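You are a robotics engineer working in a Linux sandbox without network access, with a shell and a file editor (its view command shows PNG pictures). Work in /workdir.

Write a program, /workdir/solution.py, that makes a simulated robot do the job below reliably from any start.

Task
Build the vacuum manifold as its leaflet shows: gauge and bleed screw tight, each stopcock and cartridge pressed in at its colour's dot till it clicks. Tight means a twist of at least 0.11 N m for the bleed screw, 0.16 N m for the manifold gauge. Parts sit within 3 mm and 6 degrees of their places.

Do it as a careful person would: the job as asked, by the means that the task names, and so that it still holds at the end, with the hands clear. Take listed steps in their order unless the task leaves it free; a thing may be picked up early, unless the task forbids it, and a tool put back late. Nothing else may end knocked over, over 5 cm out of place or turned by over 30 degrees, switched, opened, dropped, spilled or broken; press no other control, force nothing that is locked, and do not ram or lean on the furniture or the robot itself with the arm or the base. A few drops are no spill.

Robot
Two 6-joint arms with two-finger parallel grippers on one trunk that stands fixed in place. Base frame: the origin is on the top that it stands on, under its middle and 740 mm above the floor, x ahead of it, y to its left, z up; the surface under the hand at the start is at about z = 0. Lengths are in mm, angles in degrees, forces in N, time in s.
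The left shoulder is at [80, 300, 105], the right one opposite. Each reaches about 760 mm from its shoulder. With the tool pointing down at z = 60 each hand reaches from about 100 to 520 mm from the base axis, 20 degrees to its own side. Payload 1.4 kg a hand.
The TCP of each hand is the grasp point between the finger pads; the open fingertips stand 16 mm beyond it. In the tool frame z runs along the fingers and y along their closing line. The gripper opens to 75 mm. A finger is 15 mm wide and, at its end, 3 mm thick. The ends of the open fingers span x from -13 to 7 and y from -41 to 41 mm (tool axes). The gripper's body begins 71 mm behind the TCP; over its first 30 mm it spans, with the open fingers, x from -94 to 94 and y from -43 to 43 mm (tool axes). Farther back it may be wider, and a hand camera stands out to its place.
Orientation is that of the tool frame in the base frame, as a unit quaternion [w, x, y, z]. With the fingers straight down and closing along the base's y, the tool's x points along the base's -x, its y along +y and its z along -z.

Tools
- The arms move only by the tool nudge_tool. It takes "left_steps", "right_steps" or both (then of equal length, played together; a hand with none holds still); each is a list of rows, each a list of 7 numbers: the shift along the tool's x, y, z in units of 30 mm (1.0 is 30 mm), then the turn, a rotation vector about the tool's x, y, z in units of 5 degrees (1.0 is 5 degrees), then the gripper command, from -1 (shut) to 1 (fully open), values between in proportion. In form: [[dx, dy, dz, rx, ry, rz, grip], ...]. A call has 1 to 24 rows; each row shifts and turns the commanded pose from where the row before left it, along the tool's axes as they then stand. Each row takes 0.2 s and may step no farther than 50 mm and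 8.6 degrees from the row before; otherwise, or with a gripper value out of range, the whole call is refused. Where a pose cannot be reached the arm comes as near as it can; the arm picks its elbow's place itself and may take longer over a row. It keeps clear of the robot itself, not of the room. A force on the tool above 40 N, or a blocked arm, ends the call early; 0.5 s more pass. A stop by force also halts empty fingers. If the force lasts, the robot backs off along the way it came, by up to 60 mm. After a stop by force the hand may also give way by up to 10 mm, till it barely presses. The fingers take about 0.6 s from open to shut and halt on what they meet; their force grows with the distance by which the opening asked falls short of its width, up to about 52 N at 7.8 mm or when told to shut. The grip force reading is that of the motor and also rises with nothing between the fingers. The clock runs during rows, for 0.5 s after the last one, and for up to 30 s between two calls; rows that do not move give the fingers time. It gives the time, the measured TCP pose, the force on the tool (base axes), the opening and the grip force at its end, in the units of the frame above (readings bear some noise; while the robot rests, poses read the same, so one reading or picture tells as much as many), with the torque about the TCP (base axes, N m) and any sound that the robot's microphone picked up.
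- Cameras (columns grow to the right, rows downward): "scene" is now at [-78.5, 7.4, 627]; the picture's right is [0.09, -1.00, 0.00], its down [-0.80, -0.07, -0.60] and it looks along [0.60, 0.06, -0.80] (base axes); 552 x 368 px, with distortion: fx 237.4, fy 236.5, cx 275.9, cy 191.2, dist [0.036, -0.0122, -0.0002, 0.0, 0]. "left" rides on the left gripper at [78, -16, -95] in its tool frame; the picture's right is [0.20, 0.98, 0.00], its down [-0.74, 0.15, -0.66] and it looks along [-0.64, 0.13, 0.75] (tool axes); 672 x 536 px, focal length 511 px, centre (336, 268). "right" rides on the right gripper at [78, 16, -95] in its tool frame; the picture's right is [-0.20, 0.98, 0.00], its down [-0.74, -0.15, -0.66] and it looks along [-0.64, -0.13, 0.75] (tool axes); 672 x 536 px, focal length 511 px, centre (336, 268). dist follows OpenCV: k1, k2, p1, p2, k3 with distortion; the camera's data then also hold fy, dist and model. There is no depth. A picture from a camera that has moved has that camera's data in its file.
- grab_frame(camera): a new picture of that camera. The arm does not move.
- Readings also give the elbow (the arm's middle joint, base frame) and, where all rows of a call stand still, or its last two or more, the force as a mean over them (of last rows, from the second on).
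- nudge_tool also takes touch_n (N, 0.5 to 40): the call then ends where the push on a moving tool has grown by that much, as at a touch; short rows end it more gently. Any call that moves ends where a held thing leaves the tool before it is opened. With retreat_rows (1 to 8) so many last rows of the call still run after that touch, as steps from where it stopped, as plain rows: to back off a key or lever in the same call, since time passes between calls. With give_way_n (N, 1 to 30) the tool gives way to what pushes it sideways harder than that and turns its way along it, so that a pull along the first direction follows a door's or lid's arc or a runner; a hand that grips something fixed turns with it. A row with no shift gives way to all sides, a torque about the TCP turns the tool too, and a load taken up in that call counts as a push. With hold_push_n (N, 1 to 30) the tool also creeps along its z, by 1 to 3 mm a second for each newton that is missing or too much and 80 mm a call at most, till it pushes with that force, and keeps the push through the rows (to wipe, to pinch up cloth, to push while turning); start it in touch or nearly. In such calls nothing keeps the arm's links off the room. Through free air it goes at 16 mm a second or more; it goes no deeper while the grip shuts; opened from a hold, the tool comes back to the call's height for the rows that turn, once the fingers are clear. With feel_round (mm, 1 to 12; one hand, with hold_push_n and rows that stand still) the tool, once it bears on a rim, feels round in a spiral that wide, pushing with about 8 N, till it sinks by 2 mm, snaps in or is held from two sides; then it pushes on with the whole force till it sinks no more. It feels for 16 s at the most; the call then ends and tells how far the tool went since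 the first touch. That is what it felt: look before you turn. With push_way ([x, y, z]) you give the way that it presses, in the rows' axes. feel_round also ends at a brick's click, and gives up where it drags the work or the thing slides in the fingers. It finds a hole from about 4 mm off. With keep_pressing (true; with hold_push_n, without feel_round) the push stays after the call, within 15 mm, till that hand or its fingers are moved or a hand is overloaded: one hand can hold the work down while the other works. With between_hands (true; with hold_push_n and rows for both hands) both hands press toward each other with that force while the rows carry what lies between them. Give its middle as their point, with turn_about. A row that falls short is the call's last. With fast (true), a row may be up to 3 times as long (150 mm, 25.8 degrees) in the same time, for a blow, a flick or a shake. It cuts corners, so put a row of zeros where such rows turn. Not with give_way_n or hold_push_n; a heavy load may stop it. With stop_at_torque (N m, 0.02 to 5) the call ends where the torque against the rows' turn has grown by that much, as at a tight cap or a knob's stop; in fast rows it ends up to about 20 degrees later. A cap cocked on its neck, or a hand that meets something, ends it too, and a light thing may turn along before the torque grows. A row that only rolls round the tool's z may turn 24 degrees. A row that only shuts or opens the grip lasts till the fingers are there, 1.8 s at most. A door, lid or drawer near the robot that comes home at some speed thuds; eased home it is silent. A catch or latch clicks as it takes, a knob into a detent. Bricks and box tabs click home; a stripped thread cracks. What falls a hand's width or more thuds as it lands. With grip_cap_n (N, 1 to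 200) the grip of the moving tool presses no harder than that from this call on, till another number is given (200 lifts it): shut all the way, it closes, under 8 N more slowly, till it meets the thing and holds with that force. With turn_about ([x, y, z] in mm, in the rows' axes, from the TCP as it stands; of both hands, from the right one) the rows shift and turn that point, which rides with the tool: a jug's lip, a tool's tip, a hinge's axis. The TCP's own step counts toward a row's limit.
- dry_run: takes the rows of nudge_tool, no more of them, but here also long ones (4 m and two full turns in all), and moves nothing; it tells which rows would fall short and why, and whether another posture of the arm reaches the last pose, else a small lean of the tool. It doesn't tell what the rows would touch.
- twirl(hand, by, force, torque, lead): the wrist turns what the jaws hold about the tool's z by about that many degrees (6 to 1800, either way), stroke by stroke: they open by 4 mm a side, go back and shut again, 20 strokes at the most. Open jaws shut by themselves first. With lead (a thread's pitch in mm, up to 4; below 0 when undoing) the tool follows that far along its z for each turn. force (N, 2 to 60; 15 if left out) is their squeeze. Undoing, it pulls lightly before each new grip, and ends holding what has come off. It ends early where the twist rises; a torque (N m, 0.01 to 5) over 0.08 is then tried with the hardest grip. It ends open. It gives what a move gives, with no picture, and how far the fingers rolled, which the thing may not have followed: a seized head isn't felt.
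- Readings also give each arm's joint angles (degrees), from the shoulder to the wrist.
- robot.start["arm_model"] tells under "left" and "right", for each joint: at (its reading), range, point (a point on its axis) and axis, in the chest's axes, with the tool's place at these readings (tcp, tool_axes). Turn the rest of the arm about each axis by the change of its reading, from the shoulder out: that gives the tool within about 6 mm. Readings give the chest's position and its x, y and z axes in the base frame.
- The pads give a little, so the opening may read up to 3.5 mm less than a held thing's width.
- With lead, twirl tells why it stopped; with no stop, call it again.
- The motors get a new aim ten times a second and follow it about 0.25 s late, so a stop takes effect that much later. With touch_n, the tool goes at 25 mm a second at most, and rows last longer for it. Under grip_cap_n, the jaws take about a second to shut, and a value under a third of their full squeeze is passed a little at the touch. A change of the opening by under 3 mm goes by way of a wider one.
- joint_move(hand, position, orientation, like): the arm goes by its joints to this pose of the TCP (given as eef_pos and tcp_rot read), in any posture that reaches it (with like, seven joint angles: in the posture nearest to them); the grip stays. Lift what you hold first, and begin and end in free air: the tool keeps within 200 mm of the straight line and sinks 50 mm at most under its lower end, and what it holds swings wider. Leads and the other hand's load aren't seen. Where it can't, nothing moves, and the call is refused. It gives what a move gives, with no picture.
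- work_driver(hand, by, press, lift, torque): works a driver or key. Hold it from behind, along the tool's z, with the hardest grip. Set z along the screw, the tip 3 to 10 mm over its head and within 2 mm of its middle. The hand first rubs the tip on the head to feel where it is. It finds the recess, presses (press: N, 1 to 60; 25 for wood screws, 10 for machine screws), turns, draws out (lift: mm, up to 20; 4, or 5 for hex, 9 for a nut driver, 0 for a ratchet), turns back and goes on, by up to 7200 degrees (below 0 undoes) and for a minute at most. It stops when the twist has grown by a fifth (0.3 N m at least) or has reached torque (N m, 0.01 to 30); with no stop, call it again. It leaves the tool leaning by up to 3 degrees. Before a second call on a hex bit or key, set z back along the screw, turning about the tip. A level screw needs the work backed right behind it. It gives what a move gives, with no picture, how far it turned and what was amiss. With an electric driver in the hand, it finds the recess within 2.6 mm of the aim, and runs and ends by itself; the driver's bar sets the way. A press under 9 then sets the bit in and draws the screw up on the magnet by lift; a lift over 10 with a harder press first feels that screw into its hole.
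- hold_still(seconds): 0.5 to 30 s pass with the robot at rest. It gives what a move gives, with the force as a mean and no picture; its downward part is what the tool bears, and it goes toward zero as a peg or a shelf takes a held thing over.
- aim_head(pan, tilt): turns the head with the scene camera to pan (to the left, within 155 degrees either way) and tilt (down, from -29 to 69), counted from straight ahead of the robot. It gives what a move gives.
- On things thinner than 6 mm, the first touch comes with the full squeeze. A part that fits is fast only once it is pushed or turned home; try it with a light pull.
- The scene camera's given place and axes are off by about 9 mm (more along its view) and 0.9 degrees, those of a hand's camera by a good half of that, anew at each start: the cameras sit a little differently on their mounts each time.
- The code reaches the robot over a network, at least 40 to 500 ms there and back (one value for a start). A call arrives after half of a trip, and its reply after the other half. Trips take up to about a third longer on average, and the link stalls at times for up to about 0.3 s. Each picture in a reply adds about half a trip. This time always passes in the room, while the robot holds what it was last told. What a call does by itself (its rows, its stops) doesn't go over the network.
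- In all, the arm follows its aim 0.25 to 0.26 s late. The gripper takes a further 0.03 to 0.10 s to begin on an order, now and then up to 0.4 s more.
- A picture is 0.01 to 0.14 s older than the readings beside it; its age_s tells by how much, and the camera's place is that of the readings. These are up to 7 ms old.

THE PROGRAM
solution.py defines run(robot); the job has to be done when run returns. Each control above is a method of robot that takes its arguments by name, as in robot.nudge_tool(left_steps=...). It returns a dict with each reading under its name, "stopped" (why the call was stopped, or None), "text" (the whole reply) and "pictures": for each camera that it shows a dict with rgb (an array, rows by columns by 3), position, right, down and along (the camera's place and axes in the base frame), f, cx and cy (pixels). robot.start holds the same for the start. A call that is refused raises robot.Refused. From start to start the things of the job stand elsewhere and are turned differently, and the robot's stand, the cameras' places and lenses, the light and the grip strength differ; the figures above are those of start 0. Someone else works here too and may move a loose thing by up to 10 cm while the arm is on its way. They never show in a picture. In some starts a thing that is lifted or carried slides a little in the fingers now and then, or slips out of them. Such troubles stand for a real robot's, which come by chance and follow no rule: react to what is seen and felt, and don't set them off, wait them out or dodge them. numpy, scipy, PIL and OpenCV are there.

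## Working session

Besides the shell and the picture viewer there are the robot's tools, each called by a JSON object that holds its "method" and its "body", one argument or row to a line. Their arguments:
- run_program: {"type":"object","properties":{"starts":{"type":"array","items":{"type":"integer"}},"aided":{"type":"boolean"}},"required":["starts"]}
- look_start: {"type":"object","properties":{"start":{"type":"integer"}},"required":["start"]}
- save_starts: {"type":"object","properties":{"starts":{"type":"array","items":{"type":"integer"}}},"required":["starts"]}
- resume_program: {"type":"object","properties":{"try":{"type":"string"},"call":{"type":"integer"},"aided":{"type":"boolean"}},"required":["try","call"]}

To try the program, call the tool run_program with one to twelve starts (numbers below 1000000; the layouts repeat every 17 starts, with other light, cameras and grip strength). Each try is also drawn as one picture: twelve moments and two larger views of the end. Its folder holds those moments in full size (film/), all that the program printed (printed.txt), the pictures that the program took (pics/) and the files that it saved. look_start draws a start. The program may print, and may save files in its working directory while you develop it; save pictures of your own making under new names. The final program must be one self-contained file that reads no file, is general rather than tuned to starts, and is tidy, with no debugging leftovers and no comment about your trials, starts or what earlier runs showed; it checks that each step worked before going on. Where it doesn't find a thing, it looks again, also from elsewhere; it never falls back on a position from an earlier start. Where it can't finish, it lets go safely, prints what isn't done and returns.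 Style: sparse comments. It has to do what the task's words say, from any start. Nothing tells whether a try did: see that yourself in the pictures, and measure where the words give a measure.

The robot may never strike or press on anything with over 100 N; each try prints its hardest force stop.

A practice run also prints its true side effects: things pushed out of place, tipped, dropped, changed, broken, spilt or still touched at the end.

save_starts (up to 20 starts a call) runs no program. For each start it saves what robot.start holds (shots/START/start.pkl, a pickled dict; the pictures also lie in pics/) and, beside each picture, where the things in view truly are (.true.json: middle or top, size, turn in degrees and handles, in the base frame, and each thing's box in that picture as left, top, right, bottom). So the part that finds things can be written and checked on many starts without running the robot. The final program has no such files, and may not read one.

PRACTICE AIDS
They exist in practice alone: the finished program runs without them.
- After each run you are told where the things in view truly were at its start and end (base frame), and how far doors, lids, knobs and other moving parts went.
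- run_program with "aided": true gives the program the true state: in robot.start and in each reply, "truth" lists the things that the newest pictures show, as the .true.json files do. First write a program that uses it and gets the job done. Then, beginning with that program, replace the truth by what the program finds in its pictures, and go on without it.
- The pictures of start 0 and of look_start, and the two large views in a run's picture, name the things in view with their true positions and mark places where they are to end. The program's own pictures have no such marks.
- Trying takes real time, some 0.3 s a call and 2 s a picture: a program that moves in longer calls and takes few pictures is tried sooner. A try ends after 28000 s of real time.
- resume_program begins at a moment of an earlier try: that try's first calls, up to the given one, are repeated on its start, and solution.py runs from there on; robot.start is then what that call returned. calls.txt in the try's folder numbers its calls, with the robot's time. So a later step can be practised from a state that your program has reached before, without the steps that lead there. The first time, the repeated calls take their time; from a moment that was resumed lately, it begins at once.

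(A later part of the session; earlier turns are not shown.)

View /workdir/v/a.png

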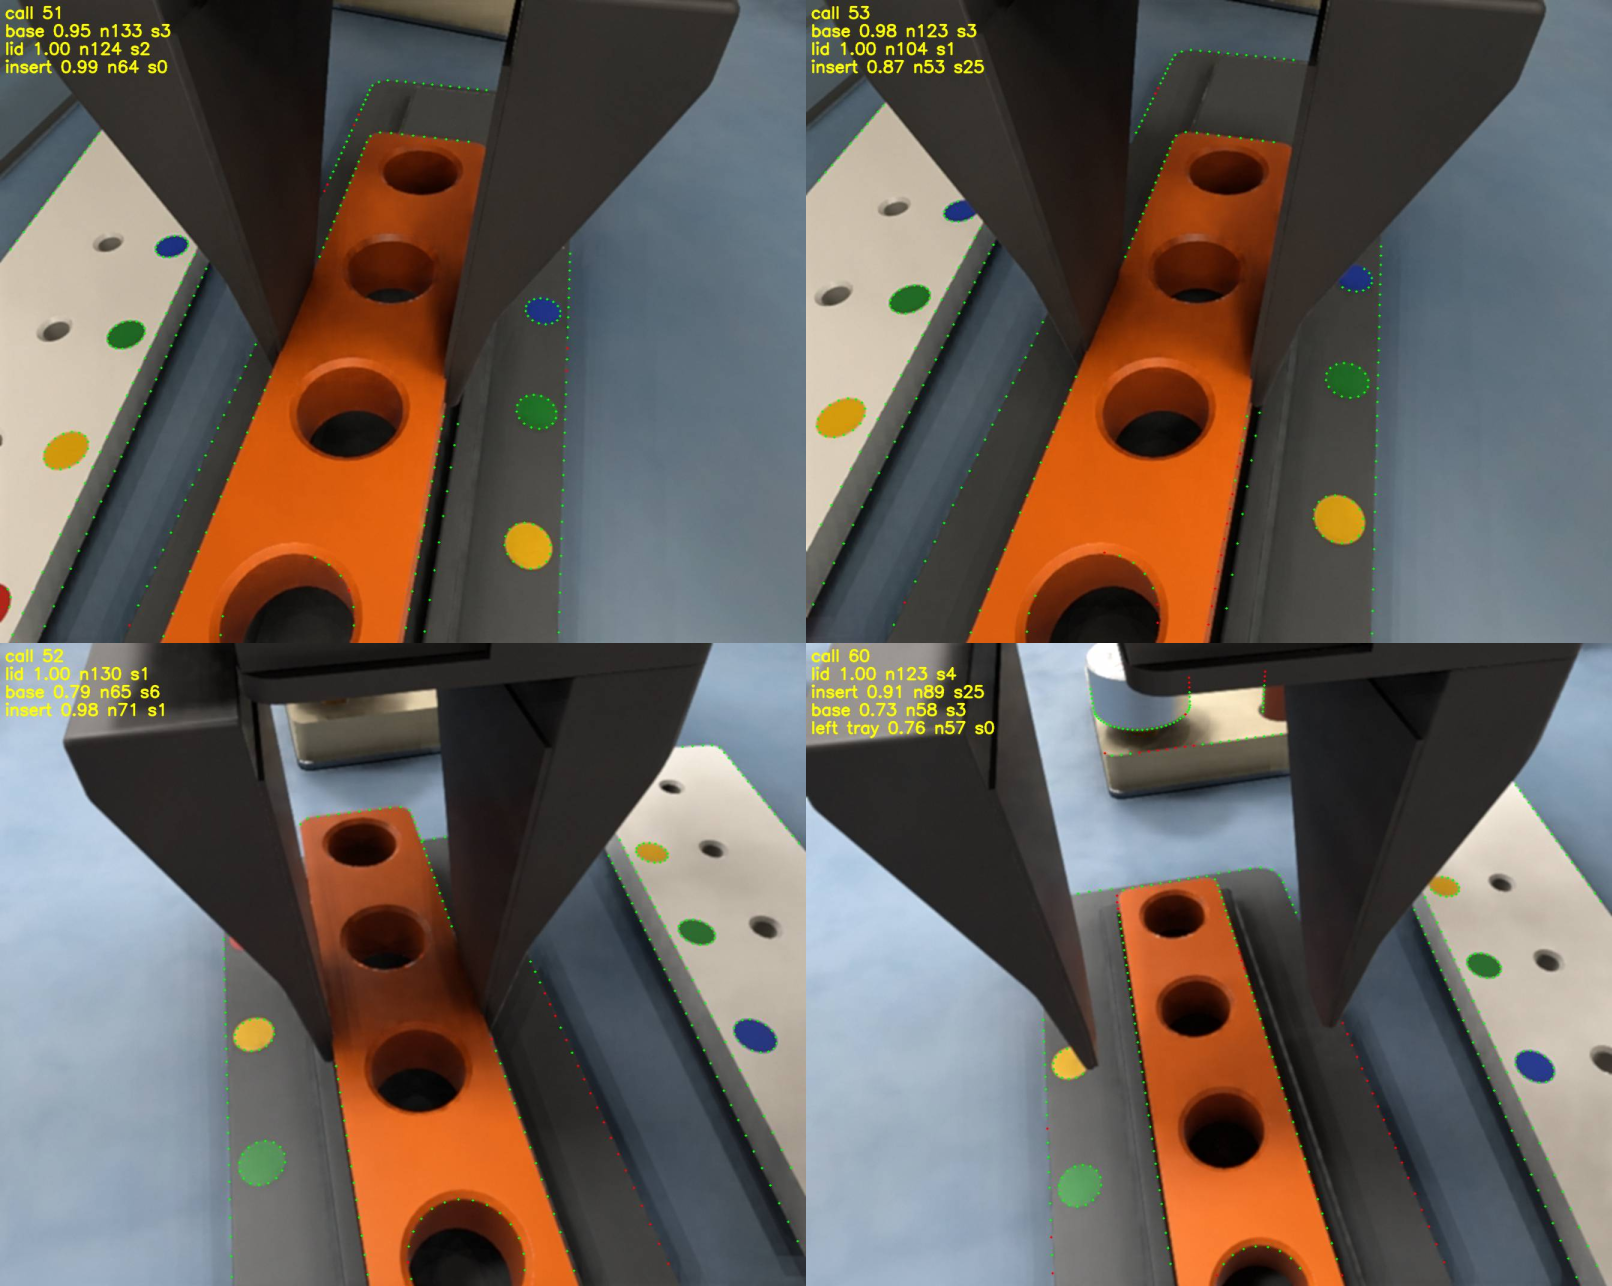

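```bash
cd /workdir; grep -v "^ *File\|^    \|^Trace\|stops so far\|before grip\|in hand" runs/010_start3/notes.txt | cut -c1-120 | sed -n '2,44p'; echo; grep -v "^ *File\|^    \|^Trace\|stops so far\|before grip\|in hand\|plan" runs/010_start2/notes.txt | cut -c1-120 | sed -n '2,50p'
```

```text
  [38] plan left cost 11 (0, 0, 0)
  [57] hover [ 0.2  0.4 10.1 -0.2 -0.1  0.1]
  [58] down [-1.3 -0.1  1.9 -0.1  0.2  0. ] [0.0, -0.2, 0.6] 
  [59] pressed 4 [-0.9 -0.2  0.2 -0.   0.1  0.2] [-0.4, 0.9, 3.3] 
  [63] left at [-1.5 -0.3  1.9  0.4  1.1  0.3] True
  [63] the insert does not sit in its place; trying again
  [67] plan right cost 12 (0, 0, 180)
  [84] pic 84 insert 0.74 n94 s55 BAD
  [89] hover [ 0.9  0.1  9.4 -0.  -0.3  0. ]
  [90] down [ 0.1 -0.2  4.8  0.1  0.1  0.1] [1.8, 1.8, 1.8] 
  [91] stir 1.5 [ 1.1  0.4  3.9  0.  -0.3  0. ] [0.5, 0.0, 2.7] 
  [93] pressed 4 [ 1.   0.2  3.7  0.1 -0.3  0.1] [0.7, 1.3, 3.4] 
  [93] the insert does not go home; trying again
  [106] pic 106 insert 0.75 n95 s59 BAD
  [111] hover [-1.8  1.3  9.5  0.   0.2  0. ]
  [112] down [-2.4  1.4  6.   0.4  0.6  0. ] [0.5, 2.0, 2.0] 
  [113] stir 1.5 [-3.4  2.1  4.9  0.4  0.8  0.2] [-0.3, -1.9, -0.1] 
  [114] stir 2.5 [-3.9  4.7  5.   1.   0.6  0.2] [0.7, 0.4, 2.3] 
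  [115] stir 3.5 [-5.8  7.3  4.9  1.7  0.9  0.8] [0.8, -0.7, 1.7] 
  [116] stir 4.5 [-5.7  4.1  6.4  0.8  1.   0.5] [0.2, 0.5, 2.7] 
  [116] the insert does not go in; trying again
  [134] hover [-0.5  0.3 11.1  0.1  0.2 -0. ]
  [135] down [ 0.  -0.4  1.  -0.1  0.1  0.2] [0.9, 2.1, 0.1] 
  [136] pressed 4 [-0.3  0.1 -1.  -0.1  0.1  0.1] [-0.1, 0.3, 3.4] 
  [140] left at [ 0.2 -0.2 -0.5 -0.1  0.2 -0. ] True
== vial 1 call 140 777s cpu 177
  [141] the lid has been moved by 156 mm
  [141] plan left cost 10 (-60, 0, 90)
  [161] hover [-0.4  0.  20.9  0.2  0.2 -0.1]
  [162] down [ 0.6  0.6 14.5  0.1 -0.1  0.1] [-0.2, -0.5, -0.1] 
  [164] pressed 4 [-0.1  0.2 -0.3  0.1 -0.   0.1] [-0.9, -0.2, 3.3] 
  [168] left at [-1.8 -0.8  5.   0.8 -1.3  0. ] True
  [168] the vial 1 does not sit in its place; trying again
  [172] the lid has been moved by 155 mm
  [172] plan left cost 9 (-60, 0, 90)
  [187] <nudge_tool> the right forearm leant on something, up to 31 N
  [187] <nudge_tool> stopped in row 14 (right hand): the arm was blocked (forearm on something outside); the commanded p
  [187] the right arm was stopped: stopped in row 14 (right hand): the arm was blocked (forearm on something outside); t
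  [188] <nudge_tool> the right forearm leant on something, up to 14 N
  [189] <nudge_tool> the right forearm leant on something, up to 41 N
  [189] <nudge_tool> hardest press of base, trunk or arm so far: 40 N
  [190] <joint_move> hardest press of base, trunk or arm so far: 40 N
  [191] the left tray has been moved by 88 mm

  [55] hover [-0.4 -0.5  9.  -0.   0.2  0. ]
  [56] down [ 0.5 -0.1  6.5  0.1 -0.   0.1] [0.4, -1.9, 5.7] 
  [57] stir 1.5 [ 0.7 -0.4  6.6 -0.  -0.2  0.1] [-1.2, -0.2, 3.7] 
  [58] stir 2.5 [ 0.2 -2.1  6.8 -0.5 -0.   0.2] [0.0, 0.4, 3.2] 
  [59] stir 3.5 [-0.2 -3.8  6.5 -1.  -0.1  0.2] [-0.9, 0.8, 2.8] 
  [60] stir 4.5 [ 0.4 -0.3  2.6 -0.1  0.1 -0. ] [0.1, 0.5, -0.6] 
  [61] pressed 4 [ 1.1 -0.1  0.2  0.1 -0.2  0.1] [0.8, -0.6, 2.7] 
  [65] left at [-0.  -0.4  0.4  0.2  0.2  0.2] True
== vial 1 call 65 314s cpu 71
  [80] hover [-0.3 -0.  22.   0.2  0.4 -0.3]
  [81] down [ 0.  -1.1 12.  -0.2  0.   0. ] [-0.5, 0.5, 0.3] 
  [83] pressed 4 [-0.1  0.3  0.2 -0.   0.2  0. ] [0.6, -1.3, 3.4] 
  [87] left at [-0.3 -0.1  2.   0.3 -1.3  0. ] True
== vial 2 call 87 390s cpu 80
  [105] hover [-0.  -0.4 19.8 -0.2  0.1  0. ]
  [106] down [-0.3  1.  14.2  0.1 -0.1  0.2] [1.5, -1.2, 0.3] 
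  [108] pressed 4 [0.2 0.7 1.7 0.1 0.  0.1] [0.7, -0.9, 5.9] 
  [112] left at [-0.2  0.8  0.5 -0.2 -0.1 -0. ] True
== vial 3 call 112 475s cpu 89
  [133] hover [ 0.1  0.1 21.   0.1 -0.2  0.2]
  [134] down [ 0.2 -0.5 13.4 -0.  -0.  -0.1] [-0.6, 0.4, 0.8] 
  [136] pressed 4 [ 0.6 -0.3  0.7 -0.1 -0.1 -0.1] [-0.1, -0.9, 4.3] 
  [140] left at [-0.2  0.1  2.2  0.9 -1.   0. ] True
== vial 4 call 140 576s cpu 105
  [158] hover [-0.3  0.3 20.9 -0.   0.2 -0. ]
  [159] down [-0.5 -0.4 10.9 -0.4  0.2 -0.1] [-1.6, 0.0, -0.1] 
  [161] pressed 4 [ 0.3  0.3  1.2  0.  -0.1 -0.1] [-0.1, -0.2, 4.0] 
  [165] left at [-1.7 -0.   4.6  0.2 -1.5 -0. ] True
  [165] the vial 4 does not sit in its place; trying again
  [187] hover [-0.2 -0.7 21.4 -0.1  0.2 -0.1]
  [188] down [-1.5 -0.1 12.9 -0.2  0.5  0.1] [0.5, -1.0, 0.1] 
  [190] pressed 4 [-0.7 -0.4  2.5 -0.1  0.2  0. ] [0.1, -0.6, 4.8] 
  [194] left at [-0.3 -0.  -0.1 -0.4 -0.1 -0. ] True
== chamber call 194 747s cpu 125
  [200] pic 200 chamber 0.69 n150 s166 BAD
  [200] the chamber is not where it was; trying again
  [218] pic 218 chamber 0.05 n60 s26 BAD
  [219] the base is not where it was; trying again
  [224] pic 224 lid 0.52 n23 s2 BAD
  [224] the base is not where it was; trying again
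  [229] the base is not where it was; trying again
  [230] Traceback (most recent call last):
<run_path>.Trouble: the chamber could not be fitted

  [230] ENDED Trouble('the chamber could not be fitted')
== end call 233 941s cpu 174
```

```bash
cd /workdir; ls; wc -l src/*; ls dev; ls tries 2>/dev/null | tail -20
```

```text
dev
old
pics
runs
shots
solution.py
src
start0
v
   95 src/a_geo.py
   63 src/b_arm.py
  142 src/c_shapes.py
  155 src/d_parts.py
  264 src/e_vision.py
  161 src/f_world.py
  292 src/g_hand.py
  384 src/j_job.py
 1556 total
G.json
an1.py
ba.py
base0.py
build.py
cams.pkl
cmp.py
d.py
data.py
ed.py
gshapes.py
harness.py
kin0.py
lib.py
mont.py
mounts.pkl
s1.py
s2.py
s3.py
s4.py
s5.py
s6.py
s7.py
t1.py
t2.py
t3.py
t4.py
t5.py
t6.py
t7.py
t8.py
u1.py
u2.py
u3.py
u4.py
u5.py
u6.py
u7.py
u8.py
u9.py
x0.py
x1.py
x2.py
xa.py
```

```bash
cd /workdir; cat src/a_geo.py src/b_arm.py src/c_shapes.py
```

```text
import copy
import itertools
from collections import namedtuple
from functools import lru_cache

import cv2
import numpy as np
from scipy.linalg import block_diag
from scipy.spatial import ConvexHull
from scipy.spatial.transform import Rotation

X, Y, Z = np.eye(3)
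DEG = np.pi / 180


# ---------------------------------------------------------------- geometry

def unit(v):
    v = np.asarray(v, float)
    return v / np.maximum(np.linalg.norm(v, axis=-1, keepdims=True), 1e-12)


def norm(v):
    return float(np.linalg.norm(v))


def rot(v):
    """Rotation matrix of a rotation vector in degrees."""
    return cv2.Rodrigues(np.asarray(v, float) * DEG)[0]


def rotvec(R):
    return Rotation.from_matrix(R).as_rotvec(degrees=True)


def skew(v):
    return np.array([[0, -v[2], v[1]], [v[2], 0, -v[0]], [-v[1], v[0], 0.]])


def wrap(angle, period=360.):
    return (angle + period / 2) % period - period / 2


class Pose:
    def __init__(self, p=(0, 0, 0), R=None):
        self.p = np.array(p, float)
        self.R = np.eye(3) if R is None else np.array(R, float)

    def __matmul__(self, other):
        if isinstance(other, Pose):
            return Pose(self.R @ other.p + self.p, self.R @ other.R)
        return np.asarray(other, float) @ self.R.T + self.p

    def inv(self):
        return Pose(-self.R.T @ self.p, self.R.T)

    def moved(self, d):
        """Shifted by d[:3] and turned by d[3:] about its own origin, in the outer axes."""
        return Pose(self.p + d[:3], rot(d[3:]) @ self.R if len(d) > 3 else self.R)

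    def minus(self, other):
        return np.r_[self.p - other.p, rotvec(self.R @ other.R.T)]

    @property
    def yaw(self):
        return np.arctan2(self.R[1, 0], self.R[0, 0]) / DEG

    @property
    def tilt(self):
        return np.arccos(np.clip(self.R[2, 2], -1, 1)) / DEG


def flat(x, y, z=0., yaw=0.):
    return Pose([x, y, z], rot([0, 0, yaw]))


def raised(pose, height):
    return pose.moved(Z * height)


def shift_twist(r):
    """Maps a small motion about one point to the same motion about a point r from it."""
    A = np.eye(6)
    A[:3, 3:] = -skew(r) * DEG
    return A


def turn_twist(R):
    return np.kron(np.eye(2), R)


def hand_axes(yaw, pitch=0.):
    """Fingers down, leaning by pitch towards the heading yaw; the camera is behind."""
    return rot([0, 0, yaw]) @ rot([0, -pitch, 0]) @ np.diag([-1., 1, -1])


# ---------------------------------------------------------------- kinematics

JOINTS = [0, 1, 3, 4, 5, 6]


class Chain:
    """An arm's joints, from the model that the robot gives."""

    def __init__(self, start, side):
        model = start['arm_model'][side]
        chest = np.array(start['chest position'])
        self.at = np.array(model['at'])[JOINTS]
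        self.range = np.array(model['range'])[JOINTS]
        self.points = np.array(model['point'])[JOINTS] + chest
        self.axes = unit(np.array(model['axis'])[JOINTS])
        self.tool = Pose(model['tcp'] + chest, Rotation.from_matrix(np.array(model['tool_axes']).T).as_matrix())

    def links(self, q):
        frames, pose = [], Pose()
        for point, axis, angle in zip(self.points, self.axes, q - self.at):
            R = rot(axis * angle)
            pose = pose @ Pose(point - R @ point, R)
            frames.append(pose)
        return frames

    def forward(self, q):
        return self.links(q)[-1] @ self.tool

    def jacobian(self, q):
        """The tool's pose and its motion (mm, degrees) for each degree of each joint."""
        frames = self.links(q)
        tool = frames[-1] @ self.tool
        points = np.array([f @ p for f, p in zip(frames, self.points)])
        axes = np.array([f.R @ a for f, a in zip(frames, self.axes)])
        return tool, np.vstack([np.cross(axes, tool.p - points).T * DEG, axes.T])

    def weight_torques(self, q):
        """Rough torques (N m) that the arm's own weight puts on its joints."""
        frames = self.links(q)
        p = np.array([f @ point for f, point in zip(frames, self.points)])
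        axes = np.array([f.R @ a for f, a in zip(frames, self.axes)])
        centres = np.vstack([p[0], (p[1:4] + p[2:5]) / 2, p[5], frames[-1] @ (self.tool @ [-40, 0, -95])])
        beyond = np.triu(np.ones((6, 6))) * [0, 1.47, .98, .47, .4, .7]
        lever = beyond @ centres - beyond.sum(1)[:, None] * p
        return .00981 * (lever[:, 0] * axes[:, 1] - lever[:, 1] * axes[:, 0])

    def inverse(self, goal, q, margin=0., forward=None):
        """Joint angles for a pose, and what is left of the way (mm)."""
        scale = np.array([1, 1, 1, 3.5, 3.5, 3.5])
        for _ in range(40):
            pose, J = self.jacobian(q)
            miss = goal.minus(forward(q) if forward else pose) * scale
            if norm(miss) < .02:
                break
            J = J * scale[:, None]
            step = np.linalg.solve(J.T @ J + .003 * np.eye(6), J.T @ miss)
            step *= min(1, 25 / np.abs(step).max())
            new = np.clip(q + step, self.range[:, 0] + margin, self.range[:, 1] - margin)
            if np.abs(new - q).max() < 1e-3:
                break
            q = new
        return q, norm(miss)


# ---------------------------------------------------------------- shapes

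def outline(x, y, lx, ly, r, step):
    """Points and outward normals round a rounded rectangle or a circle."""
    pts, out = [], []
    for k in range(4):
        n, t = rot([0, 0, 90 * k]).T[:2]
        a, b = (lx / 2, ly / 2) if k % 2 == 0 else (ly / 2, lx / 2)
        count = int(round(2 * (b - r) / step))
        for s in (np.arange(count) + .5) / max(count, 1):
            pts.append(n * a + t * (b - r) * (2 * s - 1))
            out.append(n)
        count = max(int(round(1.57 * r / step)), 4 if a == b == r else 2) if r else 0
        for s in (np.arange(count) + .5) / max(count, 1) * np.pi / 2:
            out.append(n * np.cos(s) + t * np.sin(s))
            pts.append(n * (a - r) + t * (b - r) + out[-1] * r)
    return np.array(pts) + [x, y, 0], np.array(out)


class Solid:
    """A convex body between planes, cut to a radius round the z axis if one is given.

    Without a colour it hides nothing; a pane (given by its normal) hides only at a glancing angle.
    """

    def __init__(self, normals, offsets, colour, radius=None, pane=None):
        self.normals, self.offsets = np.array(normals, float), np.array(offsets, float)
        self.colour, self.radius, self.pane = colour, radius, pane

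    def distance(self, pts):
        d = pts @ self.normals.T - self.offsets
        if self.radius:
            d = np.column_stack([d, np.hypot(pts[:, 0], pts[:, 1]) - self.radius])
        return np.minimum(d.max(1), 0) + np.linalg.norm(np.maximum(d, 0), axis=1)

    def hit(self, origin, rays):
        slope = rays @ self.normals.T
        slope[np.abs(slope) < 1e-9] = 1e-9
        t = (self.offsets - self.normals @ origin) / slope
        enter = np.where(slope < 0, t, -np.inf).max(1)
        leave = np.where(slope > 0, t, np.inf).min(1)
        if self.pane is not None:
            leave[(np.abs(rays @ self.pane) > .33) | (leave - enter < 12)] = -np.inf
        if self.radius:
            a = np.maximum((rays[:, :2] ** 2).sum(1), 1e-12)
            b = rays[:, :2] @ origin[:2]
            square = b * b - a * (origin[:2] @ origin[:2] - self.radius ** 2)
            root = np.sqrt(np.maximum(square, 0))
            enter = np.maximum(enter, (-b - root) / a)
            leave = np.where(square > 0, np.minimum(leave, (-b + root) / a), -np.inf)
        return np.where((enter < leave) & (enter > 0), enter, np.inf)


class Shape:
    """The edges of a thing with the colours on their two sides, its solids and points on its skin.

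    An edge point has the normals a and b of the faces that meet there. A rim shows as an outline or
    a crease, a mark is painted on the face a, and a limb is the moving outline of a round side.
    The thing counts as seen where a picture shows the share need of its edges.
    """
    RIM, MARK, LIMB, WIRE = range(4)

    def __init__(self, need=.6):
        self.need = need
        self.edges = {}
        self.solids = []
        self.skin = np.zeros((0, 3))

    def add(self, kind, pts, a, b, inner, outer=None, weight=1., owner=-1, radius=0., crease=0., thick=40.):
        n = len(pts)
        new = dict(kind=kind, weight=weight, owner=owner, radius=radius, crease=crease, thick=thick)
        new = {k: np.full(n, v) for k, v in new.items()}
        for k, v in dict(p=pts, a=a, b=b, inner=inner, outer=(-1, -1, -1) if outer is None else outer).items():
            new[k] = np.broadcast_to(np.asarray(v, float), (n, 3))
        for k, v in new.items():
            self.edges[k] = np.concatenate([self.edges[k], v]) if k in self.edges else v

    def solid(self, solid, skin=()):
        self.solids.append(solid)
        self.skin = np.vstack([self.skin, *skin])
        return len(self.solids) - 1

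    def gap(self, pts):
        return np.min([solid.distance(pts) for solid in self.solids], axis=0)

    def box(self, x, y, lx, ly, z0, z1, colour, step=12., pane=None):
        offsets = [x + lx / 2, y + ly / 2, z1, lx / 2 - x, ly / 2 - y, -z0]
        ring = outline(x, y, lx, ly, 1, step)[0]
        solid = Solid(np.vstack([np.eye(3), -np.eye(3)]), offsets, colour, pane=pane)
        return self.solid(solid, [ring + Z * z0, ring + Z * z1])

    def hull(self, corners, colour):
        hull = ConvexHull(corners)
        planes = np.unique(hull.equations.round(4), axis=0)
        pairs = {tuple(sorted(pair)) for s in hull.simplices for pair in (s[:2], s[1:], s[::2])}
        skin = [np.linspace(corners[i], corners[j], 2 + int(norm(corners[i] - corners[j]) / 14)) for i, j in pairs]
        return self.solid(Solid(planes[:, :3], -planes[:, 3], colour), [np.unique(np.vstack(skin).round(2), axis=0)])

    def slab(self, lx, ly, r, z0, z1, colour, top=1., foot=.5, crease=.5, step=4.):
        own = self.box(0, 0, lx, ly, z0, z1, colour)
        pts, out = outline(0, 0, lx, ly, r, step)
        self.add(self.RIM, pts + Z * z1, Z, out, colour, weight=top, owner=own, crease=crease)
        self.add(self.RIM, pts + Z * z0, -Z, out, colour, weight=foot, owner=own)

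    def block(self, centre, size, colour, step=2.):
        half = np.diag(size) / 2
        own = self.box(*centre[:2], *size[:2], centre[2] - size[2] / 2, centre[2] + size[2] / 2, colour, 3)
        for k, i, j in itertools.product(range(3), (1, -1), (1, -1)):
            a, b, count = i * half[k - 1], j * half[k - 2], int(size[k] / step)
            pts = centre + a + b + np.outer(np.linspace(-1, 1, count + 2)[1:-1], half[k])
            self.add(self.RIM, pts, unit(a), unit(b), colour, owner=own, thick=min(size))

    def drum(self, r, z0, z1, colour, top=1., foot=1., limb=1., step=2., thick=None):
        ring = outline(0, 0, 2 * r, 2 * r, r, 10)[0][::2]
        own = self.solid(Solid([Z, -Z], [z1, -z0], colour, r), [ring + Z * z0, ring + Z * z1])
        common = dict(owner=own, thick=thick or 2 * r)
        pts, out = outline(0, 0, 2 * r, 2 * r, r, step)
        self.add(self.RIM, pts + Z * z1, Z, out, colour, weight=top, **common)
        self.add(self.RIM, pts + Z * z0, -Z, out, colour, weight=foot, **common)
        count = max(1, int((z1 - z0) / step))
        axis = Z * (z0 + (z1 - z0) * (np.arange(count)[:, None] + .5) / count)
        for side in (1, -1):
            self.add(self.LIMB, axis, Z * side, Z, colour, weight=limb, radius=r, **common)

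    def mark(self, x, y, lx, ly, r, z, inner, outer, weight=1., step=2.5):
        pts, out = outline(x, y, lx, ly, r, step)
        self.add(self.MARK, pts + Z * z, Z, out, inner, outer, weight, thick=min(lx, ly))

    def disc(self, x, y, r, z, inner, outer, weight=1.):
        self.mark(x, y, 2 * r, 2 * r, r, z, inner, outer, weight)

    def band(self, r, z, below, above, weight=1.):
        pts, out = outline(0, 0, 2 * r, 2 * r, r, 2.)
        self.add(self.MARK, pts + Z * z, out, Z, below, above, weight)

    def wire(self, start, end, outward, inner, outer, count, weight=1.):
        along = unit(end - start)
        b = unit(outward - along * (along @ outward))
        pts = start + (end - start) * np.linspace(.12, .88, count)[:, None]
        self.add(self.WIRE, pts, np.cross(along, b), b, inner, outer, weight)
```

```bash
cd /workdir; cat src/d_parts.py
```

```text
# ---------------------------------------------------------------- the parts (origins at the middle of the underside)

TABLE, WALL, WHITE, GREY, BLACK = (95, 120, 150), (195, 188, 176), (232, 230, 224), (75, 76, 78), (38, 38, 40)
ORANGE, BEIGE, AMBER, BRASS, STEEL = (240, 115, 30), (205, 188, 150), (135, 55, 30), (140, 95, 25), (125, 132, 142)
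IVORY, DIAL, CORD, PANE = (215, 208, 200), (200, 195, 190), (72, 76, 78), (115, 135, 148)
SHINY = (AMBER, STEEL, IVORY, DIAL)
COLOURS = {'red': (200, 35, 30), 'yellow': (235, 180, 30), 'green': (35, 130, 50), 'blue': (30, 55, 175)}
PORTS = {colour: 36. * i - 99 for i, colour in enumerate(COLOURS)}
SCREW_PORT, GAUGE_PORT, POCKET = 49., 98., -45.
WELLS = (-54., -18., 18., 54.)


def base_shape():
    s = Shape()
    s.slab(268, 88, 8, 0, 11, GREY, foot=.3, crease=.3)
    for colour, x in PORTS.items():
        s.disc(x, -36.5, 5.2, 11, COLOURS[colour], GREY)
    s.mark(78.1, -36.5, 80.4, 10, 0, 11, WHITE, GREY, step=4)
    s.box(0, 0, 241, 49, 11, 17, GREY)
    s.mark(POCKET, 0, 137.7, 33.6, 0, 18, BLACK, GREY, .3, 6)
    return s


def insert_shape():
    s = Shape()
    s.slab(136, 32, 4, 0, 18, ORANGE, step=3)
    for x in WELLS:
        s.disc(x, 0, 9.45, 16.6, (120, 40, 15), ORANGE, .5)
    return s


def chamber_shape():
    s = Shape(.52)
    for side in (1, -1):
        s.box(0, 27 * side, 250, 4, 0, 74, (120, 120, 120), pane=Y)
        s.box(123 * side, 0, 4, 58, 0, 74, (120, 120, 120), pane=X)
        pts, out = outline(0, 0, 244.8, 52.8, 0, 5)
        for z in (1.85, 71.8):
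            s.add(s.LIMB, pts + Z * z, side * np.cross(Z, out), Z, CORD, PANE, radius=1.7, thick=3.4)
    return s


def lid_shape():
    s = Shape()
    s.slab(250, 58, 4, 7, 17, WHITE, foot=.3)
    s.box(0, 0, 241, 49, 0, 7, WHITE)
    for colour, x in PORTS.items():
        s.disc(x, -20.8, 5, 17, COLOURS[colour], WHITE)
    return s


def tray_shape(lx, ly, height):
    s = Shape()
    s.slab(lx, ly, 5, 0, height, BEIGE, foot=0)
    return s


def vial_shape():
    s = Shape(.72)
    s.drum(8.35, 0, 55, AMBER)
    return s


def screw_shape():
    s = Shape()
    s.drum(2.75, 1.2, 9, BRASS, top=0, foot=0, step=1)
    s.drum(11, 13.7, 23.7, BLACK)
    return s


def gauge_shape():
    s = Shape()
    s.drum(4.75, 1.5, 9, BRASS, top=0, foot=0, step=1)
    s.drum(7.5, 9, 18, BRASS, top=0, foot=0, limb=0)
    s.drum(20.9, 19.5, 40.2, STEEL, top=0, foot=.4, limb=1)
    s.disc(0, 0, 19, 41.3, DIAL, STEEL, .6)
    return s


def stopcock_shape(colour):
    s = Shape(.5)
    s.drum(2.7, 1.5, 21, IVORY, top=0, foot=0, limb=.5)
    s.drum(6.5, 21, 46.6, colour, step=1.5)
    s.disc(0, 0, 3.45, 45.6, np.multiply(colour, .3), colour, .3)
    s.box(0, -1, 8.6, 18, 25, 33.5, IVORY, 3)
    s.block(np.array([0, -13.5, 29.3]), (3.2, 7, 11.6), IVORY)
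    return s


def cartridge_shape(colour):
    s = Shape(.5)
    s.drum(2.8, .5, 9, IVORY, top=0, foot=0, limb=.5, step=1.5)
    s.drum(7.6, 10.5, 31, IVORY, top=0, foot=.5, limb=.7)
    s.drum(7.6, 31, 68.9, colour, top=0, foot=0, step=3)
    s.band(7.6, 31, WHITE, colour)
    s.drum(10.35, 68.9, 71, colour, foot=0, limb=0)
    s.disc(0, 0, 6.6, 71, np.multiply(colour, .3), colour, .5)
    return s


def room_shape():
    """Where the hands have no business: the leaflet, the things at the sides and the head's pole."""
    s = Shape()
    s.box(790, 0, 400, 2000, 0, 400, None)
    s.box(400, 680, 800, 400, 0, 110, None)
    s.box(400, -700, 800, 400, 0, 400, None)
    s.drum(45, 0, 600, BLACK)
    return s


ROOM = room_shape()
SHAPES = {'base': base_shape(), 'insert': insert_shape(), 'chamber': chamber_shape(), 'lid': lid_shape(),
          'left tray': tray_shape(92, 152, 22), 'right tray': tray_shape(88, 172, 28),
          'vial': vial_shape(), 'screw': screw_shape(), 'gauge': gauge_shape()}
SHAPES.update({f'{name} stopcock': stopcock_shape(colour) for name, colour in COLOURS.items()})
SHAPES.update({f'{name} cartridge': cartridge_shape(colour) for name, colour in COLOURS.items()})

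STOCK = {
    'left tray': [('vial', (x, y, 4)) for y in (8, 56) for x in (26, -26)]
    + [('screw', (-26, -56, 13)), ('gauge', (26, -56, 13))],
    'right tray': [(f'{c} stopcock', (-24, 44 * i - 66, 7)) for i, c in enumerate(('yellow', 'blue', 'red', 'green'))]
    + [(f'{c} cartridge', (24, 44 * i - 66, 4)) for i, c in enumerate(('green', 'red', 'blue', 'yellow'))]}

MOUNTS = {side: Pose([77.8, -15.9 * s, -95], Rotation.from_matrix(
    np.array([[.2028 * s, .9792, 0], [-.7381, .1528 * s, -.6572], [-.6435, .1333 * s, .7537]]).T).as_matrix())
    for side, s in (('left', 1), ('right', -1))}


@lru_cache(None)
def gripper_shape(side, width):
    s = Shape()
    root, far, tip = (-61.9, 3.2, -45), (-9.35, -.07, 14.5), (2.97, .68, 17.63)
    back, kink, shoulder = (4.17, 3.18, 16.88), (4.48, 7.95, -10.95), (4.87, 20.63, -42)
    waist = [(4.5, 8, -11), (-31, 6, -11), (-31, 1, -11), (4.5, 0, -11)]
    for f in (1, -1):
        def at(p):
            return (np.array(p, float) + Y * width / 2) * [1, f, 1]
        for a, b, count, outward in ((far, root, 25, (-1, -f, 0)), (far, tip, 8, (0, -f, .3)), (tip, back, 3, Z),
                                     (back, kink, 14, f * Y), (kink, shoulder, 18, f * Y)):
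            s.wire(at(a), at(b), np.array(outward, float), (45, 45, 47), (130, 140, 155), count)
        s.hull(at(waist + [(4, 0, 17), (-9.5, 0, 15), (4, 3, 17), (-9.5, 3, 15)]), BLACK)
        s.hull(at(waist + [(x, y, z) for x in (5, -64) for y in (3, 23) for z in (-47, -70)]), BLACK)
    s.box(-44, 0, 100, 130, -150, -66, BLACK, 25)
    s.box(78, MOUNTS[side].p[1], 30, 30, -112, -80, None, 25)
    s.box(45, 0, 70, 40, -135, -105, None, 25)
    return s


@lru_cache(None)
def limb_shape(length):
    s = Shape()
    s.drum(34, -25, length + 25, (150, 150, 150))
    return s
```

```bash
cd /workdir; cat src/e_vision.py
```

```text
# ---------------------------------------------------------------- pictures

def shade(rgb):
    return np.log(np.asarray(rgb, np.float32) + 14)


def contrast(d):
    """Shades with brightness counting less than hue."""
    return d - .55 * d.mean(-1, keepdims=True)


def lookup(image, uv):
    shape = uv.shape[:-1]
    uv = uv.reshape(shape[0], -1, 2).astype(np.float32)
    return cv2.remap(image, uv, None, cv2.INTER_LINEAR, borderMode=cv2.BORDER_REPLICATE).reshape(shape + (-1,))


def stated_pose(data):
    axes = np.array([data['right'], data['down'], data['along']]).T
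    return Pose(data['position'], Rotation.from_matrix(axes).as_matrix())


class Picture:
    def __init__(self, data, camera, grain=1.):
        self.grain = grain
        self.rgb = np.ascontiguousarray(data['rgb']).astype(np.float32)
        self.camera, self.pose = camera, camera.pose
        self.f = np.array([data['f'], data.get('fy', data['f'])])
        self.c = np.array([data['cx'], data['cy']]) - .5
        self.dist = np.array(data.get('dist', np.zeros(5)), float)
        self.size = np.array(self.rgb.shape[1::-1])
        self.blurs = {}

    def blurred(self, sigma):
        if sigma not in self.blurs:
            self.blurs[sigma] = contrast(shade(cv2.GaussianBlur(self.rgb, (0, 0), sigma)))
        return self.blurs[sigma]

    def thin_lines(self):
        """A copy that shows nothing but thin dark lines, painted as cords."""
        level = shade(cv2.GaussianBlur(self.rgb, (0, 0), .5)).mean(2)
        dark = np.tanh(cv2.morphologyEx(level, cv2.MORPH_BLACKHAT, np.ones((5, 5), np.uint8)) / .12)
        pic = copy.copy(self)
        pic.rgb, pic.blurs = (PANE + dark[..., None] * np.subtract(CORD, PANE)).astype(np.float32), {}
        return pic

    def project(self, pts):
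        c = (np.asarray(pts, float) - self.pose.p) @ self.pose.R
        xy = c[..., :2] / np.maximum(c[..., 2:], 1.)
        r2 = np.minimum((xy ** 2).sum(-1, keepdims=True), 3.)
        return xy * (1 + self.dist[0] * r2 + self.dist[1] * r2 * r2) * self.f + self.c

    def rays(self, uv):
        xy = seen = (np.asarray(uv, float) - self.c) / self.f
        for _ in range(4):
            r2 = (xy ** 2).sum(-1, keepdims=True)
            xy = seen / (1 + self.dist[0] * r2 + self.dist[1] * r2 * r2)
        return unit(np.concatenate([xy, np.ones_like(xy[..., :1])], -1) @ self.pose.R.T)

    def inside(self, uv, margin=3):
        return ((uv > margin) & (uv < self.size - 1 - margin)).all(-1)

    def flow(self, pts, centre):
        """Pixel motion of the points for a small motion about the centre: n by 2 by 6."""
        uv = self.project(pts)
        shift = np.stack([self.project(pts + .01 * e) - uv for e in np.eye(3)], -1) / .01
        turn = np.stack([np.cross(e, pts - centre) for e in np.eye(3)], -1) * DEG
        return np.concatenate([shift, shift @ turn], -1)


def facing_edges(shape, pose, eye):
    """The edge points of one shape that show from the eye if nothing hides them, in the outer frame."""
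    e = shape.edges
    eye = pose.inv() @ eye
    p, a, b, kind = e['p'].copy(), e['a'], e['b'].copy(), e['kind']
    limb, rim = kind == Shape.LIMB, kind == Shape.RIM
    tangent = unit(np.cross(a, b))
    to_eye = eye - p[limb]
    to_eye -= a[limb] * (to_eye * a[limb]).sum(1, keepdims=True)
    c = np.minimum(e['radius'][limb] / np.linalg.norm(to_eye, axis=1), .99)[:, None]
    b[limb] = unit(to_eye) * c + np.cross(a[limb], unit(to_eye)) * np.sqrt(1 - c * c)
    p[limb] += b[limb] * e['radius'][limb, None]
    tangent[limb] = a[limb]
    view = unit(eye - p)
    front_a, front_b = (a * view).sum(1), (b * view).sum(1)
    crease = rim & (front_a > 0) & (front_b > 0)
    weight = e['weight'] * np.where(crease, e['crease'] * (np.minimum(front_a, front_b) > .15), 1)
    keep = np.where(rim, np.maximum(front_a, front_b) > 0, (kind != Shape.MARK) | (front_a > .15)) & (weight > 0)
    inner, outer = e['inner'].copy(), e['outer'].copy()
    inner[(rim & (front_a < .05) | limb) & (outer[:, 0] < 0)] *= .8
    outer[crease] = inner[crease] * .7
    outward = np.where((rim & ~crease)[:, None], a + b, b)
    found = dict(pts=pose @ p, tangent=tangent @ pose.R.T, outward=outward @ pose.R.T, inner=inner, outer=outer,
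                 weight=weight, owner=e['owner'], thick=e['thick'], shiny=(e['inner'][:, None] == SHINY).all(2).any(1))
    return {k: v[keep] for k, v in found.items()}


class Edges:
    """The edge points that a picture should show of some (shape, pose) pairs among the others."""

    def __init__(self, pic, members, others, limit=None):
        eye = pic.pose.p
        parts = [facing_edges(shape, pose, eye) for shape, pose in members]
        self.member = np.concatenate([np.full(len(part['pts']), i) for i, part in enumerate(parts)])
        for key in parts[0]:
            setattr(self, key, np.concatenate([part[key] for part in parts]))
        self.uv = pic.project(self.pts)
        normal = unit(pic.project(self.pts + .1 * self.tangent) - self.uv)[:, ::-1] * [1, -1]
        self.normal = normal * np.sign(((pic.project(self.pts + .1 * self.outward) - self.uv) * normal).sum(1))[:, None]
        self.reach = np.linalg.norm(self.pts - eye, axis=1)
        self.keep(pic.inside(self.uv, 5) & ((self.pts - eye) @ pic.pose.R[:, 2] > 30))
        rays = pic.rays(np.vstack([self.uv + s * self.normal for s in (0, 3, -3)]))
        hidden, nearest = np.zeros(self.n, bool), np.full(self.n, np.inf)
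        ground = eye - rays[self.n:2 * self.n] * eye[2] / np.minimum(rays[self.n:2 * self.n, 2:], -1e-3)
        behind = np.where((ground[:, :1] < 620) & (ground[:, 1:2] > -500), TABLE, WALL).astype(float)
        for m, (shape, pose) in enumerate(members + others):
            origin, local = pose.inv() @ eye, rays @ pose.R
            own = self.member == m
            for i, solid in enumerate(shape.solids):
                if solid.colour is not None:
                    t = np.where(own & (self.owner == i), np.inf, solid.hit(origin, local).reshape(3, -1))
                    hidden |= np.where(own, t[0] < self.reach - 1.5, (t[0] < self.reach - 2) | (t.min(0) < self.reach - 6))
                    behind[t[1] < nearest] = solid.colour
                    nearest = np.minimum(nearest, t[1])
        step = contrast(shade(self.inner) - shade(np.where(self.outer[:, :1] < 0, behind, self.outer)))
        self.hue_only = np.clip(2.5 * np.linalg.norm(step - step.mean(1, keepdims=True), axis=1) - 1, 0, .8)
        self.step = step - self.hue_only[:, None] * step.mean(1, keepdims=True)
        self.half = self.thick / 2 * pic.f[0] / self.reach
        shadowed = (behind == BLACK).all(1) & (nearest < self.reach + 20) & (self.outer[:, 0] < 0)
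        self.keep(~hidden & ~shadowed & (self.shiny | (np.linalg.norm(step, axis=1) > .13)))
        if limit and self.n > limit:
            self.keep(np.linspace(0, self.n - 1, limit).astype(int))

    def keep(self, which):
        for key, value in list(vars(self).items()):
            if isinstance(value, np.ndarray):
                setattr(self, key, value[which])
        self.n = len(self.pts)

    def match(self, inside, outside):
        """How well the shades across each edge agree with what is expected there, from 0 to 1."""
        size = np.linalg.norm(self.step, axis=1)[:, None].astype(np.float32) + 1e-6
        seen = inside - outside
        square, total = np.einsum('ngk,ngk->ng', seen, seen), seen[..., 0] + seen[..., 1] + seen[..., 2]
        keep = 1 - self.hue_only[:, None].astype(np.float32)
        step = (self.step - self.hue_only[:, None] * self.step.mean(1, keepdims=True)).astype(np.float32)
        along = np.maximum(np.einsum('ngk,nk->ng', seen, step) / size, 0)
        cos = along / (np.sqrt(np.maximum(square - (1 - keep * keep) * total * total / 3, 0)) + .02)
        quality = cos * cos * cos * np.tanh(along / (.3 * size + .03))
        quality[self.shiny] = .6 * np.tanh(square[self.shiny] / .1 ** 2) + .3 * quality[self.shiny]
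        return quality

    def score(self, pic, shifts, scale):
        """Mean agreement for each of many guesses; shifts is points by guesses by 2."""
        image = pic.blurred(scale * .6)
        uv = self.uv[:, None] + shifts
        inward = (self.normal * np.minimum(scale, self.half)[:, None])[:, None]
        score = self.match(lookup(image, uv - inward), lookup(image, uv + self.normal[:, None] * scale))
        return self.weight @ np.where(pic.inside(uv), score, .15) / self.weight.sum()

    def profiles(self, pic, span):
        """Offset along its normal and quality of each candidate edge near each point."""
        s = np.arange(-2 * span - 4, 2 * span + 5) / 2
        uv = self.uv[:, None] + s[None, :, None] * self.normal[:, None]
        side = self.normal[:, None, ::-1] * [1, -1]
        rgb = sum(lookup(pic.rgb, uv + k * side) for k in (-1, 0, 1)) / 3
        level = contrast(shade(rgb))
        quality = self.match(level[:, 1:-7], level[:, 7:-1])
        strength = np.linalg.norm(rgb[:, 1:-5] - rgb[:, 5:-1], axis=-1)
        left, mid, right = strength[:, :-2], strength[:, 1:-1], strength[:, 2:]
        peak = (mid >= left) & (mid > right)
        offset = s[4:-4] + .25 * (left - right) / np.where(peak, left - 2 * mid + right, -1)
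        return np.where(peak, offset, 0), np.where(peak, quality, 0)


def search(pic, edges, centre, cov, rng):
    """The small motion that brings the edges onto the picture, sought over the whole spread cov."""
    root = np.linalg.cholesky(cov)
    basis = pic.flow(edges.pts, centre) @ root
    _, sizes, axes = np.linalg.svd(basis.reshape(-1, 6) / np.sqrt(edges.n), full_matrices=False)
    basis = (basis @ axes.T).astype(np.float32)
    guesses, spread = np.zeros((1, 6)), np.full(6, 1.3)
    for i, scale in enumerate([s for s in (8, 4.5, 2.5) if sizes[0] > .8 * s] + [1.5]):
        for count in (3000, 700) if i == 0 and scale > 4 else (500, 300):
            tries = guesses[rng.integers(len(guesses), size=count)] + rng.normal(size=(count, 6)) * spread
            tries[:len(guesses)] = guesses
            shifts = (basis @ tries.T.astype(np.float32)).transpose(0, 2, 1)
            guesses = tries[np.argsort(.002 * (tries ** 2).sum(1) - edges.score(pic, shifts, scale))[:12]]
            spread = np.minimum(.6 * scale / np.maximum(sizes, 1e-6), .6)
    return root @ axes.T @ guesses[0]


def hunt(pic, members, others, middle, half, yaws, step):
    """Likely places on the table, best first, for (shape, pose) pairs; each yaw stands for 30 degrees."""
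    size = max(np.linalg.norm((pose @ shape.skin)[:, :2], axis=1).max() for shape, pose in members)
    cells = np.ceil(np.divide(half, 70)).astype(int)
    spans = [(np.arange(n) - (n - 1) / 2) * 2 * h / n for h, n in zip(half, cells)]
    extent = [*np.divide(half, cells), 15.]
    counts = [int(2 * extent[0] / step) + 1, int(2 * extent[1] / step) + 1, int(30 * DEG * size / step / 1.3) + 1]
    grid = np.array(list(itertools.product(*((np.arange(n) - (n - 1) / 2) * 2 * e / n for e, n in zip(extent, counts)))))
    turn, shift = np.exp(1j * DEG * grid[:, 2]), grid[:, 0] + 1j * grid[:, 1]
    found = []
    for dx, dy, yaw in itertools.product(*spans, yaws):
        x, y = middle[0] + dx, middle[1] + dy
        edges = Edges(pic, [(shape, flat(x, y, 0, yaw) @ pose) for shape, pose in members], others, 64)
        if edges.n < 20:
            continue
        plan = np.outer(edges.pts[:, 0] - x + 1j * (edges.pts[:, 1] - y), turn) + shift
        pts = np.stack([plan.real + x, plan.imag + y, np.broadcast_to(edges.pts[:, 2:], plan.shape)], -1)
        scale = min((1.5, 2.5, 4.5, 8), key=lambda s: abs(s - .8 * step * pic.f[0] / edges.reach.mean()))
        scores = edges.score(pic, pic.project(pts) - edges.uv[:, None], scale)
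        gx, gy, gyaw = grid[scores.argmax()]
        found.append((scores.max(), flat(x + gx, y + gy, 0, yaw + gyaw)))
    return [pose for _, pose in sorted(found, key=lambda pair: -pair[0])]


class Fit:
    """Fits (shape, pose) pairs as one rigid thing to a picture, near where they are expected."""

    def __init__(self, pic, members, others, cov, rng):
        self.origin, self.members = members[0][1], members
        self.motion, self.share, self.count, self.surprise = np.zeros(6), 0., 0, 0.
        self.edges = Edges(pic, members, others, 160)
        self.in_view = self.edges.n >= 12
        if not self.in_view:
            return
        cov = cov + 1e-6 * np.eye(6)
        prior = np.linalg.inv(cov)
        self.motion = search(pic, self.edges, self.origin.p, cov, rng)
        for span, sigmas in ((7, (2.5, 2, 1.5, 1.2)), (4, (1.5, 1.1, .8, .7, .7))):
            change = self.pose @ self.origin.inv()
            self.edges = Edges(pic, [(shape, change @ pose) for shape, pose in members], others)
            if self.edges.n < 12:
                self.share = 0.
                return
            self.refine(pic, prior, span, sigmas)
        self.surprise = float(self.motion @ prior @ self.motion)

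    @property
    def pose(self):
        return self.origin.moved(self.motion)

    def refine(self, pic, prior, span, sigmas):
        edges = self.edges
        offset, quality = edges.profiles(pic, span)
        J = np.einsum('nk,nkj->nj', edges.normal, pic.flow(edges.pts, self.pose.p))
        step, rows = np.zeros(6), np.arange(edges.n)
        for sigma in sigmas:
            chance = quality * np.exp(-((offset - (J @ step)[:, None]) / sigma) ** 2 / 3)
            best = chance.argmax(1)
            self.offsets, sure = offset[rows, best], chance[rows, best]
            w = edges.weight * sure / (sure + .08)
            self.weights = w = w / np.sqrt(1 + w.sum() / 40) / .6 ** 2
            self.info, pull = J.T @ (w[:, None] * J), J.T @ (w * self.offsets)
            step = np.linalg.solve(self.info + prior, pull - prior @ self.motion)
        self.pull = pull + self.info @ self.motion
        self.motion = self.pose.moved(step).minus(self.origin)
        self.seen = sure > .2
        self.share, self.count = float(edges.weight @ self.seen / edges.weight.sum()), int(self.seen.sum())
        ways = unit(J[:, :2]) * np.sqrt(edges.weight)[:, None]
        found, due = (v.T @ v + 1.5 * np.eye(2) for v in (ways[self.seen], ways))
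        self.share = min(self.share, 1.4 * np.linalg.eigvals(np.linalg.solve(due, found)).real.min())
```

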